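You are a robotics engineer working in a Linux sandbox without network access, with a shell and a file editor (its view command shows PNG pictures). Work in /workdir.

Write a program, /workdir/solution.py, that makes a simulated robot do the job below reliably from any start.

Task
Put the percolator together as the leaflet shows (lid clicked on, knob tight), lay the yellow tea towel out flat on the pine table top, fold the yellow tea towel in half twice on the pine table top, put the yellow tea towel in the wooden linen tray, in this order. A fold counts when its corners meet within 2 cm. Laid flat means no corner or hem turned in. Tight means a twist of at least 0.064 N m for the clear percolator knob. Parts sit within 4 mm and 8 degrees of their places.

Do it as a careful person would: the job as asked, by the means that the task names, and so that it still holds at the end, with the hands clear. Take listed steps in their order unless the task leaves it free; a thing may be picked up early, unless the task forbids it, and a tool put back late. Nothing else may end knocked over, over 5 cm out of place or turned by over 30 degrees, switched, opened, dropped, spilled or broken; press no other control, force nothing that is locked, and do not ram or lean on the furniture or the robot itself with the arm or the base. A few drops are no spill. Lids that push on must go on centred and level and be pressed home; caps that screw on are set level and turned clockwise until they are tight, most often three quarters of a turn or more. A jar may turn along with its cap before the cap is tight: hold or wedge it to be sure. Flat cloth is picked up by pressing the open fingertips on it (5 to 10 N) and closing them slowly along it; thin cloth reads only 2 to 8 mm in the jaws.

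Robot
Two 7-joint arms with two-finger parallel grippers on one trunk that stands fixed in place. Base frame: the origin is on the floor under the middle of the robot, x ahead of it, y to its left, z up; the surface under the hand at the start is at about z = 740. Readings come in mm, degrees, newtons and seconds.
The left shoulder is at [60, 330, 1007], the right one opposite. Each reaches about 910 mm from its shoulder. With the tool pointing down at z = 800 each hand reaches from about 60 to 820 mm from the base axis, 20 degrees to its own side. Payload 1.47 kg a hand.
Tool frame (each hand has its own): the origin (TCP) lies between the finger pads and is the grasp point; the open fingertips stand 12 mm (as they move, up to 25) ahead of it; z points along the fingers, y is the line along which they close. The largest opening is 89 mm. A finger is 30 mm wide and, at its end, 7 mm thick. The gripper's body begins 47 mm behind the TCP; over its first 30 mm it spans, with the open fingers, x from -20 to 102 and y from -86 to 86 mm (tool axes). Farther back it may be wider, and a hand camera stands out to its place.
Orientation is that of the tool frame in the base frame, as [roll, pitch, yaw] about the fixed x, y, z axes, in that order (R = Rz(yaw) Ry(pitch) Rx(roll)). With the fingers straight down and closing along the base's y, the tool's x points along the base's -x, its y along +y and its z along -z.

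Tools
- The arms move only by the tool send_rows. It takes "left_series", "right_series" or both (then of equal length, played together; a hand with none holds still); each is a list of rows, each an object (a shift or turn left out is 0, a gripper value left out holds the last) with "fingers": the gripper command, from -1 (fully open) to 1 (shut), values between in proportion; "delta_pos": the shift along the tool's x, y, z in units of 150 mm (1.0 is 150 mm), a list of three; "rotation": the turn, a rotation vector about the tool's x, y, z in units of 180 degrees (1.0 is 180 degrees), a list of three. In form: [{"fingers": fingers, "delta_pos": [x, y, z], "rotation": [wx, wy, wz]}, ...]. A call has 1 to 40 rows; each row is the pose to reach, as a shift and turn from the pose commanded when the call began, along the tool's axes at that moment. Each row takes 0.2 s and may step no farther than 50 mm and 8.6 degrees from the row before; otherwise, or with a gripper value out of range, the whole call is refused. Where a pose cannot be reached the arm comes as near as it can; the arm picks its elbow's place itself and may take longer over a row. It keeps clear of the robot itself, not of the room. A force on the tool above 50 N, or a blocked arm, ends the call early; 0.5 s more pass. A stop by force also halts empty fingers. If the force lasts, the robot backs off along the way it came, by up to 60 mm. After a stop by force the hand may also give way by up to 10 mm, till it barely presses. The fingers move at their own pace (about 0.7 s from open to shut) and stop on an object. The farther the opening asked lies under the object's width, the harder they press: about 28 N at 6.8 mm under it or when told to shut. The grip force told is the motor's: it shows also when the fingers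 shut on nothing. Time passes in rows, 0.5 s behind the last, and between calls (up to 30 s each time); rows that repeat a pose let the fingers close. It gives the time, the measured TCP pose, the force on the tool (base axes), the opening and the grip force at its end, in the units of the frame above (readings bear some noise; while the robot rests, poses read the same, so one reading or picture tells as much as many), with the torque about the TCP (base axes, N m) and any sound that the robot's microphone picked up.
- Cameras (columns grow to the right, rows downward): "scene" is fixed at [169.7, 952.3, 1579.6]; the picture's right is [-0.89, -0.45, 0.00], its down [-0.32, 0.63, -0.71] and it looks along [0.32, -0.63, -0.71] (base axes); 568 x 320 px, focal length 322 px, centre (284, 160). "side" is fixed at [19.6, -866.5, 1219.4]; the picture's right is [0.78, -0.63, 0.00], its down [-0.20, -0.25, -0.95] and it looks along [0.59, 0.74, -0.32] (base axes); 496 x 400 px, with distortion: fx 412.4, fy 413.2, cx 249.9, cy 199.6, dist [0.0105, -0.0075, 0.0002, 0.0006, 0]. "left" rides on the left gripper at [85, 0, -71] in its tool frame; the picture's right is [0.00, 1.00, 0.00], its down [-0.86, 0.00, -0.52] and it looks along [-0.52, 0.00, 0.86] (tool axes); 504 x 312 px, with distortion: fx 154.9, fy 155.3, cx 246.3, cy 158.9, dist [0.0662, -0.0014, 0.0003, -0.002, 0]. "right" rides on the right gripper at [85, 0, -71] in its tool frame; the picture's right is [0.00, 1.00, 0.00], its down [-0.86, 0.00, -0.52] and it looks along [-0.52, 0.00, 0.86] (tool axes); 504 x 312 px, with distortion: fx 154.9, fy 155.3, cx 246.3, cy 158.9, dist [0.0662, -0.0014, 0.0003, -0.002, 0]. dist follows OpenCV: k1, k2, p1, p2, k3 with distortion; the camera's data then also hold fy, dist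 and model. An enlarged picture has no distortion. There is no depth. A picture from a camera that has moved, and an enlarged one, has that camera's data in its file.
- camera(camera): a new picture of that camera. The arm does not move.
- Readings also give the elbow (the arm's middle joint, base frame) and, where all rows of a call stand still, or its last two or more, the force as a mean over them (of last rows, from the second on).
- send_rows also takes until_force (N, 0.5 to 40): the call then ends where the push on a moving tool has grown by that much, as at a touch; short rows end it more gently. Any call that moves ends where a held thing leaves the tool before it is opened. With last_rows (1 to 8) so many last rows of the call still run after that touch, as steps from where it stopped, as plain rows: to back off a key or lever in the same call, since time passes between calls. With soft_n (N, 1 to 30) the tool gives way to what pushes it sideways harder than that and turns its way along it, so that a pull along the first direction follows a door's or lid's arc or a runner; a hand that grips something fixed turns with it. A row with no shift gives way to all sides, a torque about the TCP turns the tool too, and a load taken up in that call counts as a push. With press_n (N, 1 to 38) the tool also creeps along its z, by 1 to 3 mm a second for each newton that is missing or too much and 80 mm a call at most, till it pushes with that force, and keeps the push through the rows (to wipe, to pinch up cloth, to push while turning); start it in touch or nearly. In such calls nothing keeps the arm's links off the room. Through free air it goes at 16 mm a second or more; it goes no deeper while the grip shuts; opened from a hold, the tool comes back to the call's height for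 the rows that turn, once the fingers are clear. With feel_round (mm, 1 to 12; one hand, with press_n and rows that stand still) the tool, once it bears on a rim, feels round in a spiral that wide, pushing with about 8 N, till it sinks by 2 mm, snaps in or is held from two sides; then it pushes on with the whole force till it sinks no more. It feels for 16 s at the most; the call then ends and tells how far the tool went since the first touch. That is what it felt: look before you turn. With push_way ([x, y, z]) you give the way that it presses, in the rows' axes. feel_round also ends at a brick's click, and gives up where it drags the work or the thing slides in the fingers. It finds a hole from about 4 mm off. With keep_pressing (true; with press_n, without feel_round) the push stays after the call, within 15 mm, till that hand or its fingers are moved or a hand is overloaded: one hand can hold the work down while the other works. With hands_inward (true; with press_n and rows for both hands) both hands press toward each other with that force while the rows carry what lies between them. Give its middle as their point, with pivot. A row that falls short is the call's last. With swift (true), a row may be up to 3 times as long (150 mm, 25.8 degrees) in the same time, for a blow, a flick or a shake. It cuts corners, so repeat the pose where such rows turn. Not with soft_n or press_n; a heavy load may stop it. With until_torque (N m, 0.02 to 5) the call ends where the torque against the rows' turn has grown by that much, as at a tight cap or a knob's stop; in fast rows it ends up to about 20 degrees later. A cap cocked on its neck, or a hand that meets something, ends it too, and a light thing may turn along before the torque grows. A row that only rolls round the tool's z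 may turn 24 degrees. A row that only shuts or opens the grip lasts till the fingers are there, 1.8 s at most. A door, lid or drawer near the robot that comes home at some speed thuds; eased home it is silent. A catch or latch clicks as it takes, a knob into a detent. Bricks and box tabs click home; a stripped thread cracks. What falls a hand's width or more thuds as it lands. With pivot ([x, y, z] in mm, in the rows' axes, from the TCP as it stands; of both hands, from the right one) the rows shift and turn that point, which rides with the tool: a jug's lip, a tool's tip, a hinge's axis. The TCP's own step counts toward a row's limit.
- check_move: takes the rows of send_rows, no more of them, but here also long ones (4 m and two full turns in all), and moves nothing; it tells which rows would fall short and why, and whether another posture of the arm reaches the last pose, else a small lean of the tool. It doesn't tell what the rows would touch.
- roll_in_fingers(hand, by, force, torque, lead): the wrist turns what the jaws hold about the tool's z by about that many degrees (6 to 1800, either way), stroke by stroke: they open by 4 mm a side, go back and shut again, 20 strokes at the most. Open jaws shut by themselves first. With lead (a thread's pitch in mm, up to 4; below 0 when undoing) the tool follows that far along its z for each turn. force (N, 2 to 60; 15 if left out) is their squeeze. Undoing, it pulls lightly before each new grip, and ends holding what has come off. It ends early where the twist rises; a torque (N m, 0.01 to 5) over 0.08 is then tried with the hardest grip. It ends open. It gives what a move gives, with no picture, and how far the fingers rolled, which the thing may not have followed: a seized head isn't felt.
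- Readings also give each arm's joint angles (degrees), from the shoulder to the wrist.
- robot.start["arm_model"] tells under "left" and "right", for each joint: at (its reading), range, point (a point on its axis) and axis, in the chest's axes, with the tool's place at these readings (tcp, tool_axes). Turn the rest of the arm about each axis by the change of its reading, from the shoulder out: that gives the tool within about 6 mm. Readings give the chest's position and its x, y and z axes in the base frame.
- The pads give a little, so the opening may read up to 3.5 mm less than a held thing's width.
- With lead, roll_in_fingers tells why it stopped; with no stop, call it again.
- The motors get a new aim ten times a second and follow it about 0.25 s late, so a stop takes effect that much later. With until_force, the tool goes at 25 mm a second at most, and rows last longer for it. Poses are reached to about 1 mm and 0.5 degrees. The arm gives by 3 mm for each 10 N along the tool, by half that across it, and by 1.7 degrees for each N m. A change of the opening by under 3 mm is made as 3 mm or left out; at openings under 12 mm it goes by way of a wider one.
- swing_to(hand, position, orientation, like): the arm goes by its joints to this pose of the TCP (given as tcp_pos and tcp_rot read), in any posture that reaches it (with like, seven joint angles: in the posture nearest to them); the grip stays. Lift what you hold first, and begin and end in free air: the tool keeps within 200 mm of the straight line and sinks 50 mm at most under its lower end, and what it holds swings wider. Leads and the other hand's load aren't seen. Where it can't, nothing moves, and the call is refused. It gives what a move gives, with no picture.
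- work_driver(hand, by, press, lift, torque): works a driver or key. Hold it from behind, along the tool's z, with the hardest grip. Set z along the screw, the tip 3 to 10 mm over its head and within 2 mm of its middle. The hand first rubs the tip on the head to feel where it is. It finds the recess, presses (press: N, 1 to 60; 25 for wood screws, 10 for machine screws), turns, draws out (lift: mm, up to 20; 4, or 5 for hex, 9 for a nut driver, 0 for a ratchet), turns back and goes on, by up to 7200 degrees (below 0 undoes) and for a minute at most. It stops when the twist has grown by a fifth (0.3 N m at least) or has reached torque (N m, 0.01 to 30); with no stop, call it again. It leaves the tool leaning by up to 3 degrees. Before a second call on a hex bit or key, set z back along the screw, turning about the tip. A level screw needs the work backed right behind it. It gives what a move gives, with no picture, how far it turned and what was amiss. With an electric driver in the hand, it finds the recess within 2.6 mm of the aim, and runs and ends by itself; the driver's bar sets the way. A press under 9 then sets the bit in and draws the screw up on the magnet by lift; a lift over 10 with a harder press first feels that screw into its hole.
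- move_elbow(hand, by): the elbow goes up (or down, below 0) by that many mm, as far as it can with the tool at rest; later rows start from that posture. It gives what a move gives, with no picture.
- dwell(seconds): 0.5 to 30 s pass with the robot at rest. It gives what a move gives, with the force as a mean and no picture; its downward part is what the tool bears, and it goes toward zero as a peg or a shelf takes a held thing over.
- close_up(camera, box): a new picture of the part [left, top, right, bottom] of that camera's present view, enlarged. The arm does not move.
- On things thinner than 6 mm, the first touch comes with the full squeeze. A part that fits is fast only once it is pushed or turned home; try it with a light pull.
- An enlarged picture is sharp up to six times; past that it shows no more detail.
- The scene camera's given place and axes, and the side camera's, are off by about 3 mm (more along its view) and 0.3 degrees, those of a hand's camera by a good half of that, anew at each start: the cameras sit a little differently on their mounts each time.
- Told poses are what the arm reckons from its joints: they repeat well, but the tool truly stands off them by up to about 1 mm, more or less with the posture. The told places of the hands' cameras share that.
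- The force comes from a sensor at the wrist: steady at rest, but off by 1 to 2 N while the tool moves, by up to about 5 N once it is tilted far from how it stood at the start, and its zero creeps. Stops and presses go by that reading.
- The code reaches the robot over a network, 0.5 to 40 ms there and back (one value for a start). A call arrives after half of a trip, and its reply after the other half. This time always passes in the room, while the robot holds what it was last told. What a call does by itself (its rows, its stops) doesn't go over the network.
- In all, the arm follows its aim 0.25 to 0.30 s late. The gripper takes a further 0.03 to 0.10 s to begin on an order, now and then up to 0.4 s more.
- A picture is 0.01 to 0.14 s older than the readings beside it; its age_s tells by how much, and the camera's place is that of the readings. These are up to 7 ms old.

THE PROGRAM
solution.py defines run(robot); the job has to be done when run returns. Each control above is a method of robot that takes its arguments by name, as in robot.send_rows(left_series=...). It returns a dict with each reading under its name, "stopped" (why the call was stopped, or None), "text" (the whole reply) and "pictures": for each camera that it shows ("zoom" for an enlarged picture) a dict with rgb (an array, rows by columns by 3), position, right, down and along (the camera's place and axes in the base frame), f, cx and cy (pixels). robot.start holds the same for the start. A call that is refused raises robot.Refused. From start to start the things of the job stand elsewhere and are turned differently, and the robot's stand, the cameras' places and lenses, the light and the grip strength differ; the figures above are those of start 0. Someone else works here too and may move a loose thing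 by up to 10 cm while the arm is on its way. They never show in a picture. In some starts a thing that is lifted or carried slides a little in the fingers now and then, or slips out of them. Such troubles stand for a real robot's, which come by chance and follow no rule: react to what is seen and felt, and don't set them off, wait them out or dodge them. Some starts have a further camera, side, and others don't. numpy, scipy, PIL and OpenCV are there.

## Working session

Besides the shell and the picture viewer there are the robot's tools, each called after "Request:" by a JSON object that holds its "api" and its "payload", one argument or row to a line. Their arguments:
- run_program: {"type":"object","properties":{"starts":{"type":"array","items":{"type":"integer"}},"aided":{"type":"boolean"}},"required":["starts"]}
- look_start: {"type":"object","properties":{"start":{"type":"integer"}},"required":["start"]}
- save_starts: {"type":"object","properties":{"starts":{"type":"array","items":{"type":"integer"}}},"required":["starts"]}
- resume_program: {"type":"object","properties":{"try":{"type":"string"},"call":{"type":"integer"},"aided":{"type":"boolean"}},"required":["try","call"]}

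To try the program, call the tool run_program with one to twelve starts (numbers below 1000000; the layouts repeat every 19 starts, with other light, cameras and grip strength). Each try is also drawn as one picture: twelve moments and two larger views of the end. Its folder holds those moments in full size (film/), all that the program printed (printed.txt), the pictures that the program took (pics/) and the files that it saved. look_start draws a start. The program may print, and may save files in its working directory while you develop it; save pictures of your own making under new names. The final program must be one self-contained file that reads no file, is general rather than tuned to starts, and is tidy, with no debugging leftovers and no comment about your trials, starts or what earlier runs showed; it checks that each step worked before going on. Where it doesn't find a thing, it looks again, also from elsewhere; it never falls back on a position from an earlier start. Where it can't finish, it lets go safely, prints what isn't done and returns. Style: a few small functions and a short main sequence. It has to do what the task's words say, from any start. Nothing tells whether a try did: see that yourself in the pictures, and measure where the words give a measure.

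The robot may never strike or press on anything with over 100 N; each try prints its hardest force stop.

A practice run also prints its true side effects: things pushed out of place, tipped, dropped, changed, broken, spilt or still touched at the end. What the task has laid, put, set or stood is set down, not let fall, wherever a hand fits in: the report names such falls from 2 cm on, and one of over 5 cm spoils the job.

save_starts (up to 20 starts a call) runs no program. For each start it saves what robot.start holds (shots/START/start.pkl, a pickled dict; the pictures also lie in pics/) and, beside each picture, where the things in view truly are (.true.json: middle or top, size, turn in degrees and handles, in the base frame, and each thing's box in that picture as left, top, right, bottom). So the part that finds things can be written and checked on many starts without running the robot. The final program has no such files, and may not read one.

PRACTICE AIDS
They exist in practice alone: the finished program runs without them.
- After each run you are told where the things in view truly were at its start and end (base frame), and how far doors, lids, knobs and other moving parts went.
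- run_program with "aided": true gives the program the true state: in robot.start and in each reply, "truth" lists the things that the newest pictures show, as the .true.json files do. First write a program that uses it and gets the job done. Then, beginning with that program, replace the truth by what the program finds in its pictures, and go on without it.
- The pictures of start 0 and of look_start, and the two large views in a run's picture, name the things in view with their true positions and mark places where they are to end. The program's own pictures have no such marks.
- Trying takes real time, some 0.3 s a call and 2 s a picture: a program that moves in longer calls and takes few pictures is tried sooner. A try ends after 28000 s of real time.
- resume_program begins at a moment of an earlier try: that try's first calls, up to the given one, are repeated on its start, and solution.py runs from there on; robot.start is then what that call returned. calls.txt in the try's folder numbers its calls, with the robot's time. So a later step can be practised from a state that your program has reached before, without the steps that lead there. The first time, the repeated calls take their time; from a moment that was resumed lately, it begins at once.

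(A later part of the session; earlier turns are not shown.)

View /workdir/m0.png

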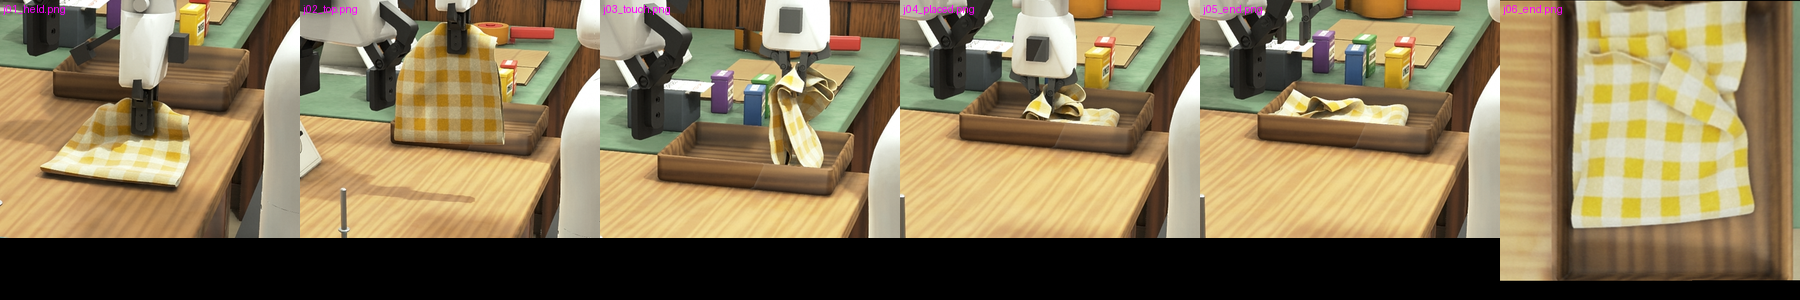

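```bash
cd /workdir; cat mk.sh; cat dev/p0_head.py dev/p1_arms.py
```

```text
#!/bin/bash
cd /workdir/dev; cat p0_head.py p1_arms.py p2_view.py p3_parts_see.py p4_towel_see.py dbg.py "$@" > ../solution.py; cd ..; python3 -c "import solution"; date
"""Assemble the percolator, then spread, fold and put away the tea towel."""
import collections
import itertools

import cv2
import numpy as np
from scipy import ndimage
from scipy.optimize import least_squares
from scipy.spatial.transform import Rotation

HANDS = ("left", "right")
SIDE = {"left": 1.0, "right": -1.0}
OPEN = 89.0
TABLE = 740.0


class Failed(Exception):
    """A step could not be done."""


def unit(v):
    v = np.asarray(v, float)
    return v / np.linalg.norm(v)


def norm(v):
    return float(np.linalg.norm(v))


def heading(v):
    return float(np.degrees(np.arctan2(v[1], v[0])))


def toward(angle):
    return np.array([np.cos(np.radians(angle)), np.sin(np.radians(angle))])


def wrap(angle, period=360.0):
    return (angle + period / 2) % period - period / 2


# ---------------------------------------------------------------- moving the arms

def pose(xy, z, yaw, lean=(0.0, 0.0)):
    """A hand pose: place, turn about the vertical, and the way the fingers lean (degrees).

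    At yaw 0 the fingers close along y and the camera is on the robot's side."""
    return np.array([xy[0], xy[1], z, yaw, lean[0], lean[1]], float)


def axes_of(p):
    lean = Rotation.from_rotvec([p[5], -p[4], 0.0], degrees=True)
    return (lean * Rotation.from_euler("z", p[3], degrees=True)).as_matrix() @ np.diag([-1.0, 1.0, -1.0])


def raised(p, dz):
    return p + [0, 0, dz, 0, 0, 0]


def turned(p, angle):
    return p + [0, 0, 0, angle, 0, 0]


def fingertip(gap):
    """How far the fingertips stand ahead of the TCP at this opening."""
    return 25.0 - 13.0 * ((gap - 10.0) / 79.0) ** 2


class Arms:
    """The robot's controls, with poses in the base frame."""

    def __init__(self, robot):
        self.robot = robot
        self.now = robot.dwell(seconds=0.5)
        self.shoulder = {h: np.array(self.now["chest position"][:2]) + [60.0, 330.0 * SIDE[h]] for h in HANDS}
        self.aim = {h: self.pose(h) for h in HANDS}
        self.camera_shift = {h: np.zeros(3) for h in HANDS}

    def axes(self, hand):
        return Rotation.from_euler("xyz", self.now[hand + "_tcp_rot"], degrees=True).as_matrix()

    def place(self, hand):
        return np.array(self.now[hand + "_tcp_pos"], float)

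    def gap(self, hand):
        return self.now[hand + "_finger_gap"]

    def force(self, hand):
        return np.array(self.now[hand + "_contact_force"], float)

    def wrist(self, hand, xy, yaw):
        """The last joint's angle that this yaw takes with the elbow up."""
        return SIDE[hand] * (yaw - heading(np.asarray(xy[:2]) - self.shoulder[hand])) - 180.0

    def yaw_for(self, hand, xy, wrist):
        return SIDE[hand] * (wrist - self.wrist(hand, xy, 0.0))

    def easy_yaw(self, hand, xy, yaw, period=360.0, wrist=0.0):
        """The yaw, give or take whole periods, that leaves the last joint nearest to `wrist`."""
        return yaw - SIDE[hand] * period * round((self.wrist(hand, xy, yaw) - wrist) / period)

    def pose(self, hand):
        axes, place = self.axes(hand), self.place(hand)
        flat = axes[:2, 2]
        lean = flat / max(norm(flat), 1e-9) * np.degrees(np.arctan2(norm(flat), -axes[2, 2]))
        yaw = heading(Rotation.from_rotvec([-lean[1], lean[0], 0], degrees=True).apply(-axes[:, 0]))
        return pose(place, place[2], self.easy_yaw(hand, place, yaw, wrist=self.now[hand + "_joint angles"][6]), lean)

    def call(self, control, hands, goals=None, **arguments):
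        """Use a control, and keep track of the poses that the next rows will start from."""
        self.now = getattr(self.robot, control)(**arguments)
        for hand in hands:
            found = self.pose(hand)
            goal = goals[hand] if goals and not self.now["stopped"] else found
            self.aim[hand] = goal + 0.3 * (found - goal) if norm(found - goal) < 2.0 else found
        return self.now["stopped"]

    def rows(self, hand, poses, gaps):
        place, axes = self.aim[hand][:3], axes_of(self.aim[hand])
        rows = []
        for p, gap in zip(poses, gaps):
            row = {"delta_pos": (axes.T @ (p[:3] - place) / 150.0).tolist(),
                   "rotation": (Rotation.from_matrix(axes.T @ axes_of(p)).as_rotvec() / np.pi).tolist()}
            if gap is not None:
                row["fingers"] = float(np.clip(1.0 - 2.0 * gap / OPEN, -1.0, 1.0))
            rows.append(row)
        return rows

    def trace(self, ways, speed, spin):
        """Cut each hand's way points into rows that the hands play together."""
        last = {h: self.aim[h] for h in ways}
        out = {h: [] for h in ways}
        for goals in zip(*ways.values()):
            steps = [g - last[h] for h, g in zip(ways, goals)]
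            seconds = max(max(norm(s[:3]) / speed, (abs(s[3]) + norm(s[4:])) / spin) for s in steps)
            count = max(1, int(np.ceil(seconds / 0.2)))
            for h, s in zip(ways, steps):
                out[h] += [last[h] + s * k / count for k in range(1, count + 1)]
                last[h] = last[h] + s
        return {h: poses + poses[-1:] for h, poses in out.items()}

    def move(self, ways, speed=220.0, gap=None, spin=40.0, **options):
        """Take one or both hands through their way points; returns why it stopped, or None."""
        poses = self.trace({h: np.atleast_2d(w) for h, w in ways.items()}, speed, spin)
        total = len(next(iter(poses.values())))
        size = int(np.ceil(total / np.ceil(total / 40)))
        for first in range(0, total, size):
            part = {h: p[first:first + size] for h, p in poses.items()}
            series = {h + "_series": self.rows(h, p, [gap] * size) for h, p in part.items()}
            if self.call("send_rows", part, {h: p[-1] for h, p in part.items()}, **series, **options):
                return self.now["stopped"]
            if any(norm(self.place(h) - p[-1][:3]) > 15 for h, p in part.items()):
                log('SHORT', {h: (self.place(h), p[-1]) for h, p in part.items()}, [str(v)[:150] for k, v in self.now.items() if 'reach' in k])  #DBG
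                return "out of reach"
        return None

    def travel(self, goals, height, **options):
        """Go up to a safe height, across, and down to the goals."""
        def lifted(p):
            return raised(p, max(0.0, height - p[2]))
        return self.move({h: [lifted(self.aim[h]), lifted(goal), goal] for h, goal in goals.items()}, **options)

    def fingers(self, hands, gaps, **options):
        gaps = np.atleast_1d(gaps)
        series = {h + "_series": self.rows(h, [self.aim[h]] * len(gaps), gaps) for h in hands}
        return self.call("send_rows", hands, None if options else self.aim, **series, **options)

    def swing(self, hand, goal):
        """Go by the joints, and arrive with the elbow up."""
        reach = heading(goal[:2] - self.shoulder[hand]) * -SIDE[hand]
        like = [reach, 5.0, 0.0, 105.0, 0.0, 75.0, float(np.clip(self.wrist(hand, goal, goal[3]), -170, 170))]
        turn = Rotation.from_matrix(axes_of(goal)).as_euler("xyz", degrees=True)
        self.call("swing_to", [hand], {hand: goal}, hand=hand, position=goal[:3].tolist(), orientation=turn.tolist(),
                  like=like)

    def wait(self, seconds):
        self.call("dwell", [], seconds=seconds)

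    def picture(self, hand, points=None):
        """The hand camera's picture, or the part of it that shows these points, enlarged."""
        shift = self.axes(hand) @ self.camera_shift[hand]
        whole = View(self.robot.camera(camera=hand)["pictures"][hand], shift)
        if points is None:
            return whole
        return View(self.robot.close_up(camera=hand, box=whole.box_round(points))["pictures"]["zoom"], shift)
```

```bash
cd /workdir; cat dev/p2_view.py dev/p4_towel_see.py dev/p6_towel.py
```

```text
# ---------------------------------------------------------------- pictures

class View:
    """A picture with its camera."""

    def __init__(self, picture, shift):
        self.rgb = picture["rgb"]
        self.eye = np.array(picture["position"], float) + shift
        self.axes = np.array([picture["right"], picture["down"], picture["along"]], float)
        self.focal = np.array([picture["f"], picture.get("fy", picture["f"])], float)
        self.centre = np.array([picture["cx"], picture["cy"]], float)
        self.dist = np.array(picture.get("dist", np.zeros(5)), float)
        self.size = np.array(self.rgb.shape[1::-1])

    def project(self, points):
        local = (np.asarray(points, float) - self.eye) @ self.axes.T
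        depth = np.maximum(local[..., 2], 1e-3)
        x, y = local[..., 0] / depth, local[..., 1] / depth
        k1, k2, p1, p2, _ = self.dist
        r2 = np.minimum(x * x + y * y, 9.0)
        gain = 1 + k1 * r2 + k2 * r2 * r2
        bent = np.stack([x * gain + 2 * p1 * x * y + p2 * (r2 + 2 * x * x),
                         y * gain + p1 * (r2 + 2 * y * y) + 2 * p2 * x * y], -1)
        return bent * self.focal + self.centre - 0.5

    def rays(self, pixels):
        flat = (np.asarray(pixels, float).reshape(-1, 1, 2) + 0.5 - self.centre) / self.focal
        flat = cv2.undistortPoints(flat, np.eye(3), self.dist).reshape(-1, 2)
        return np.c_[flat, np.ones(len(flat))] @ self.axes

    def on_level(self, pixels, z):
        rays = self.rays(pixels)
        return self.eye + rays * ((z - self.eye[2]) / rays[:, 2:])

    def box_round(self, points):
        """The part of the picture that holds these points."""
        pixels = self.project(points).reshape(-1, 2)
        low = np.clip(pixels.min(0), 0, self.size - 30)
        return [int(round(edge)) for edge in np.r_[low, np.clip(pixels.max(0), low + 30, self.size)]]


def patch(low, high, z):
    return np.array([[x, y, z] for x in (low[0], high[0]) for y in (low[1], high[1])])


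def circle(middle, radius):
    return middle + np.c_[radius * toward(np.arange(0, 360, 30)).T, np.zeros(12)]


def tints(rgb, blur=0.8):
    """Redness, yellowness and brightness, as logarithms: a change of light only shifts them."""
    light = np.log(cv2.GaussianBlur(rgb.astype(np.float32), (0, 0), blur) + 4.0)
    return light[..., 0] - light[..., 1], light[..., 1] - light[..., 2], light[..., 1]


def disc(radius):
    size = 2 * int(round(radius)) + 1
    return cv2.getStructuringElement(cv2.MORPH_ELLIPSE, (size, size))


def morph(mask, how, radius):
    return cv2.morphologyEx(mask.astype(np.uint8), how, disc(radius)) > 0


def largest(mask, weight=None):
    labels, count = ndimage.label(mask)
    if not count:
        return mask
    return labels == 1 + np.argmax(ndimage.sum(mask if weight is None else weight, labels, range(1, count + 1)))


class Plan:
    """What some views show of a level, drawn from above; rows run along x, columns along y."""

    def __init__(self, views, low, high, z, cell=1.0):
        self.low, self.cell = np.array(low, float), cell
        self.xy = np.stack(np.meshgrid(*[np.arange(a, b, cell) for a, b in zip(low, high)], indexing="ij"), -1)
        points = np.dstack([self.xy, np.full(self.xy.shape[:2], z)])
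        self.rgb = np.zeros(self.xy.shape[:2] + (3,), np.uint8)
        self.seen = np.zeros(self.xy.shape[:2], bool)
        for view in views:
            pixels = view.project(points).astype(np.float32)
            inside = ((pixels >= 0) & (pixels <= view.size - 1)).all(-1)
            self.rgb[inside] = cv2.remap(view.rgb, pixels, None, cv2.INTER_LINEAR)[inside]
            self.seen |= inside

    def outline(self, mask):
        """The mask's border, anticlockwise, a point for each millimetre."""
        loops, _ = cv2.findContours(mask.astype(np.uint8), cv2.RETR_EXTERNAL, cv2.CHAIN_APPROX_NONE)
        loop = max(loops, key=len)[:, 0, ::-1] * self.cell + self.low
        loop = ndimage.gaussian_filter1d(loop, 1.5, axis=0, mode="wrap")
        if cv2.contourArea(loop.astype(np.float32), oriented=True) < 0:
            loop = loop[::-1]
        run = np.r_[0, np.cumsum(np.linalg.norm(np.diff(loop, axis=0), axis=1))]
        return np.stack([np.interp(np.arange(0, run[-1]), run, c) for c in loop.T], -1)


# ---------------------------------------------------------------- seeing the towel

LONG, SHORT = 420.0, 336.0
Tip = collections.namedtuple("Tip", "point inward angle")


def local_mean(values, where, reach):
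    """The mean of the values round each cell, over the marked cells alone."""
    where = where.astype(np.float32)
    total, weight = 1e-6 * np.median(values[where > 0]), 1e-6
    for width, share in ((reach, 1.0), (3 * reach, 0.01)):
        total = total + share * cv2.GaussianBlur(values * where, (0, 0), width)
        weight = weight + share * cv2.GaussianBlur(where, (0, 0), width)
    return total / weight


def towel_mask(plan, allowed):
    """Where the plan shows the towel.

    Its yellow squares are plain to tell; the white and the pale ones are told from the wood
    by the squares and the wood next to them, so that shadows and glare do no harm."""
    red, yellow, bright = tints(plan.rgb)
    usable = plan.seen & allowed & (red > -0.2)
    woody = usable & (red > 0.12) & (yellow > 0.2) & (yellow < 0.8)
    if woody.sum() < 500:
        return np.zeros_like(usable)
    red0, yellow0, bright0 = (np.median(c[woody]) for c in (red, yellow, bright))
    gold = usable & (yellow > yellow0 + 0.33) & (red < red0 + 0.2) & (bright > bright0 - 0.8)
    gold = morph(gold, cv2.MORPH_OPEN, 2)
    between = morph(gold, cv2.MORPH_CLOSE, 20)
    white = morph(between & (yellow < yellow0 - 0.18), cv2.MORPH_ERODE, 2)
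    pale = morph(morph(gold | white, cv2.MORPH_CLOSE, 12) & (np.abs(yellow - yellow0) < 0.18), cv2.MORPH_ERODE, 2)
    if not white.any() or not pale.any():
        return largest(gold)
    tone = red - 0.3 * bright - 0.5 * yellow
    white_tint, pale_tone = local_mean(yellow, white, 12), local_mean(tone, pale, 9)
    lit = bright > local_mean(bright, gold, 12) - 0.1
    reach = ndimage.distance_transform_edt(~gold)
    mask = reach < 24
    for _ in range(3):
        wood = usable & (bright > bright0 - 0.7) & ~morph(mask, cv2.MORPH_DILATE, 4)
        wood_tint, wood_tone = local_mean(yellow, wood, 9), local_mean(tone, wood, 9)
        white = lit & (yellow < (white_tint + wood_tint) / 2) & (yellow < white_tint + 0.2)
        pale = tone < (pale_tone + np.maximum(wood_tone, pale_tone + 0.1)) / 2
        mask = gold | usable & (reach < 36) & (white | pale)
        mask = ndimage.binary_fill_holes(morph(mask, cv2.MORPH_CLOSE, 3))
        mask = largest(morph(mask, cv2.MORPH_OPEN, 2), gold)
    return mask


def tips_of(outline, arm=32):
    """The outline's pointed places."""
    back, ahead = np.roll(outline, arm, 0) - outline, np.roll(outline, -arm, 0) - outline
    angle = (np.degrees(np.arctan2(back[:, 1], back[:, 0]) - np.arctan2(ahead[:, 1], ahead[:, 0]))) % 360
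    tips = []
    for i in np.flatnonzero((angle == ndimage.minimum_filter1d(angle, arm + 1, mode="wrap")) & (angle < 140)):
        sides = [outline[(i + way * np.arange(7, arm + 12)) % len(outline)] for way in (1, -1)]
        ways = [unit(s[len(s) // 2:].mean(0) - s[:len(s) // 2].mean(0)) for s in sides]
        point, opening = outline[i], (heading(ways[1]) - heading(ways[0])) % 360
        if 50 < opening < 130:
            run = np.linalg.solve(np.c_[ways[0], -ways[1]], sides[1].mean(0) - sides[0].mean(0))
            meeting = sides[0].mean(0) + run[0] * ways[0]
            point = meeting if norm(meeting - point) < 9 else point
        tips.append(Tip(point, heading(ways[0]) + opening / 2, opening))
    return tips


class Sight:
    """The towel as it lies: its outline, its tips, and the way its checks run."""

    def __init__(self, plan, allowed):
        self.plan, self.mask = plan, towel_mask(plan, allowed)
        if self.mask.sum() < 3000:
            raise Failed("the towel was not found")
        self.outline = plan.outline(self.mask)
        inside = morph(allowed & plan.seen, cv2.MORPH_ERODE, 4)
        inside[[0, -1]] = inside[:, [0, -1]] = False
        inside = morph(inside, cv2.MORPH_ERODE, 3)
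        self.tips = [tip for tip in tips_of(self.outline) if self.at(inside, tip.point)]
        down, across = np.gradient(tints(plan.rgb, 1.5)[1])
        slope = (down + 1j * across) * morph(self.mask, cv2.MORPH_ERODE, 4)
        fourfold = slope ** 4 / (np.abs(slope) ** 2 + 1e-9)
        fourfold = ndimage.gaussian_filter(fourfold.real, 9) + 1j * ndimage.gaussian_filter(fourfold.imag, 9)
        self.grain = self.mask * fourfold / (np.abs(fourfold) + 1e-12)

    def at(self, field, points):
        cells = np.clip(np.rint(points - self.plan.low).astype(int), 0, np.array(field.shape) - 1)
        return field[cells[..., 0], cells[..., 1]]

    def with_grain(self, points, direction):
        """1 where the checks at these points run along this direction, -1 where they run aslant."""
        return float(np.mean(self.at(self.grain, points) * np.exp(-4j * np.radians(direction))).real)

    def squareness(self, tip):
        """How much a tip looks like one of the towel's own corners, up to 1."""
        return self.with_grain(tip.point + 28 * toward(tip.inward), tip.inward + 45) - abs(tip.angle - 90) / 45

    def long_hems(self):
        """Pairs of tips that a long hem on top seems to join: (score, left tip, right tip, way into the cloth)."""
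        found = []
        for a, b in itertools.permutations(self.tips, 2):
            run = b.point - a.point
            if run[1] < 0 and 345 < norm(run) < 445:
                normal = toward(heading(run) + 90)
                normal *= np.sign(normal @ (toward(a.inward) + toward(b.inward)))
                strip = a.point + np.linspace(0.12, 0.88, 30)[:, None] * run + 24 * normal
                ends = sum(max(0.0, self.squareness(tip)) for tip in (a, b))
                found.append((self.with_grain(strip, heading(run)) - abs(norm(run) - LONG) / 400 + 0.1 * ends,
                              a, b, heading(normal)))
        return sorted(found, key=lambda hem: -hem[0])


# ---------------------------------------------------------------- handling the towel

OTHER = {"left": "right", "right": "left"}
PINCH = 34.0


class Towel:
    """Both hands' work on the towel, within the clear part of the table from `low` to `high`."""

    def __init__(self, arms, low, high):
        self.arms, self.low, self.high = arms, np.array(low, float), np.array(high, float)
        self.mid = (self.low + self.high) / 2
        self.near_hem = max(self.low[0] + 18.0, 240.0)
        self.level_yaw = {}

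    def usable(self, hand, xy, yaw):
        """The nearest yaw that the wrist can take there."""
        return self.arms.yaw_for(hand, xy, np.clip(self.arms.wrist(hand, xy, yaw), -165.0, 165.0))

    def park(self, hand):
        self.arms.travel({hand: pose((300, 520 * SIDE[hand]), TABLE + 340, 70 * SIDE[hand])}, TABLE + 260, gap=OPEN)

    def look(self, hand, tag, centre=None):
        xy = np.array([self.low[0] + 210.0, (self.mid if centre is None else centre)[1]])
        self.arms.travel({hand: pose(xy, TABLE + 380, self.usable(hand, xy, 0.0), (-8, 0))}, TABLE + 260, gap=OPEN)
        low, high = self.low - [10, 40], self.high + [10, 40]
        plan = Plan([self.arms.picture(hand, patch(low, high, TABLE))], low, high, TABLE + 1)
        sight = Sight(plan, (plan.xy[..., 0] > self.low[0] + 2) & (plan.xy[..., 0] < self.high[0] - 2))
        draw(self, sight, tag)  #DBG
        return sight

    def spot(self, hand, xy, closing, span):
        """The pose for a pinch that closes along `closing`, of cloth that will be drawn taut along `span`."""
        turn = wrap(-90.0 * SIDE[hand] - span)
        choices = [closing + 90.0 + k * 180.0 for k in range(-4, 4)]

        def strain(yaw):
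            beyond = max(0.0, abs(self.arms.wrist(hand, xy, yaw)) - 165.0)
            return 50 * beyond + abs(SIDE[hand] * (yaw + turn) - 60.0)

        yaw = min(choices, key=strain)
        self.level_yaw[hand] = yaw + turn
        return pose(xy, TABLE, yaw)

    def tip_spot(self, hand, tip, span=None):
        span = tip.inward if span is None else span
        return self.spot(hand, tip.point + 20.0 * toward(tip.inward), tip.inward, span)

    def hem_spot(self, hand, corner, along, inward):
        return self.spot(hand, corner + 16.0 * toward(along) + (PINCH / 2 - 3.0) * toward(inward), inward, along)

    def pinch(self, spots, gap=PINCH):
        arms = self.arms
        spots = {h: raised(p, fingertip(gap)) for h, p in spots.items()}
        arms.travel({h: raised(p, 25) for h, p in spots.items()}, TABLE + 200, gap=gap)
        arms.move({h: raised(p, 3) for h, p in spots.items()}, speed=25, until_force=7)
        arms.fingers(spots, [gap, gap, gap, 0, 0], press_n=7)
        say(arms, 'shut', *spots)  #DBG
        arms.move({h: raised(arms.aim[h], 25) for h in spots}, speed=60)
        self.check_hold(spots)

    def check_hold(self, hands):
        if min(self.arms.gap(h) for h in hands) < 0.8:
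            raise Failed("the towel is not in the hand")

    def carry(self, ways, speed=130.0):
        if self.arms.move(ways, speed=speed):
            raise Failed("the towel could not be carried on")
        self.check_hold(ways)

    def release(self, hands, gap=50.0):
        self.arms.fingers(hands, gap)
        self.arms.move({h: raised(self.arms.aim[h], 110) for h in hands}, speed=100)

    def trail(self, hand):
        """Let the towel hang from one hand, then draw it over the table: its lowest corner comes last."""
        arms, side = self.arms, SIDE[hand]

        def at(across, height, lean):
            xy = np.array([self.low[0] + 200.0, self.mid[1] + side * across])
            return pose(xy, TABLE + height, self.usable(hand, xy, 30.0 * side), lean * unit(xy - arms.shoulder[hand]))

        self.carry({hand: [raised(arms.aim[hand], 200), at(-190, 570, 55)]}, speed=200)
        arms.wait(1.0)
        self.carry({hand: [at(-170, 520, 48), at(130, 270, 0), at(250, 230, 0)]})

    def abreast(self, x, height, width, lean=0.0):
        """Poses for the hands side by side."""
        places = {h: np.array([x, self.mid[1] + SIDE[h] * width / 2]) for h in HANDS}
        return {h: pose(xy, TABLE + height, self.usable(h, xy, self.level_yaw[h]), (lean, 0)) for h, xy in places.items()}

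    def carry_abreast(self, *stations):
        way = [self.abreast(*station) for station in stations]
        self.carry({h: [poses[h] for poses in way] for h in HANDS})

    def stretch(self, most):
        """Lift the towel between the hands and draw it taut; returns how far apart they get."""
        arms, x = self.arms, self.low[0] + 170.0
        width = min(norm(arms.place("left") - arms.place("right")), 280.0)
        self.carry({h: raised(arms.aim[h], max(0.0, TABLE + 120 - arms.aim[h][2])) for h in HANDS})
        self.carry_abreast((x, 400, width))
        arms.move(self.abreast(x, 400, most), speed=25, until_force=2.0)
        width = norm(arms.place("left") - arms.place("right"))
        log('WIDTH', round(width), arms.gap('left'), arms.gap('right'), arms.force('left'), [round(arms.aim[h][3]) for h in HANDS]); towel_truth(arms, 'side', 'scene')  #DBG
        return width

    def lay(self, width, length):
        """Draw the hanging towel over the table's front edge, and down flat behind it."""
        edge, end = self.low[0], self.near_hem + 322.0
        self.carry_abreast((edge - 15, 380, width, -22), (edge - 15, length - 40, width, -22), (edge + 140, 130, width),
                           (end - 40, 45, width), (end, 29, width))
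        self.release(HANDS)

    def lay_by_hem(self, sight, left, right, inward):
        """Take a long hem by its ends and lay the towel down from it."""
        spots = {}
        for hand, tip, far in (("left", left, right), ("right", right, left)):
            along = heading(far.point - tip.point)
            if sight.squareness(tip) > 0.4:
                swing = 45.0 * np.sign(wrap(inward - along))
                spots[hand] = self.hem_spot(hand, tip.point, tip.inward - swing, tip.inward + swing)
            else:
                spots[hand] = self.tip_spot(hand, tip, along)
        self.pinch(spots)
        self.lay(self.stretch(LONG) - 6, SHORT - 14)

    def lay_by_diagonal(self, sight):
        """Hang the towel from a tip, take the corner that trails, and lay it down from these two."""
        middle = sight.outline.mean(0)
        tip = max(sight.tips, key=lambda t: sight.squareness(t) + norm(t.point - middle) / 100)
        self.pinch({"right": self.tip_spot("right", tip)})
        self.trail("right")
        self.level_yaw["right"] = self.level_yaw["right"]
        tips = self.look("left", "trail", self.mid + [0, 110]).tips
        self.pinch({"left": self.tip_spot("left", max(tips, key=lambda t: t.point[1]))})
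        self.lay(self.stretch(self.high[1] - self.low[1] - 40) - 12, 260)

    def drop_all(self):
        """Lower whatever the hands hold, and let it go."""
        holding = [h for h in HANDS if 0.8 < self.arms.gap(h) < 20]
        if len(holding) == 2:
            self.arms.move(self.abreast(self.low[0] + 250, 150, 260))
            self.arms.move(self.abreast(self.low[0] + 250, 60, 260))
        elif holding:
            hand = holding[0]
            self.park(OTHER[hand])
            self.arms.travel({hand: pose(self.mid, TABLE + 80, self.usable(hand, self.mid, self.arms.aim[hand][3]))}, TABLE + 350)
        self.arms.fingers(HANDS, 60.0)

    def spread(self, rounds=5):
        for _ in range(rounds):
            self.park("left")
            sight = self.look("right", "top")
            hems = sight.long_hems()
            try:
                if sight.mask.sum() > 0.975 * LONG * SHORT:
                    return log('FLAT')
                if hems and hems[0][0] > 0.7:
                    self.lay_by_hem(sight, *hems[0][1:])
                else:
                    self.lay_by_diagonal(sight)
            except Failed as trouble:
                log('TROUBLE', trouble)  #DBG
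                self.drop_all()
        self.park("left")
        self.look("right", "end")
```

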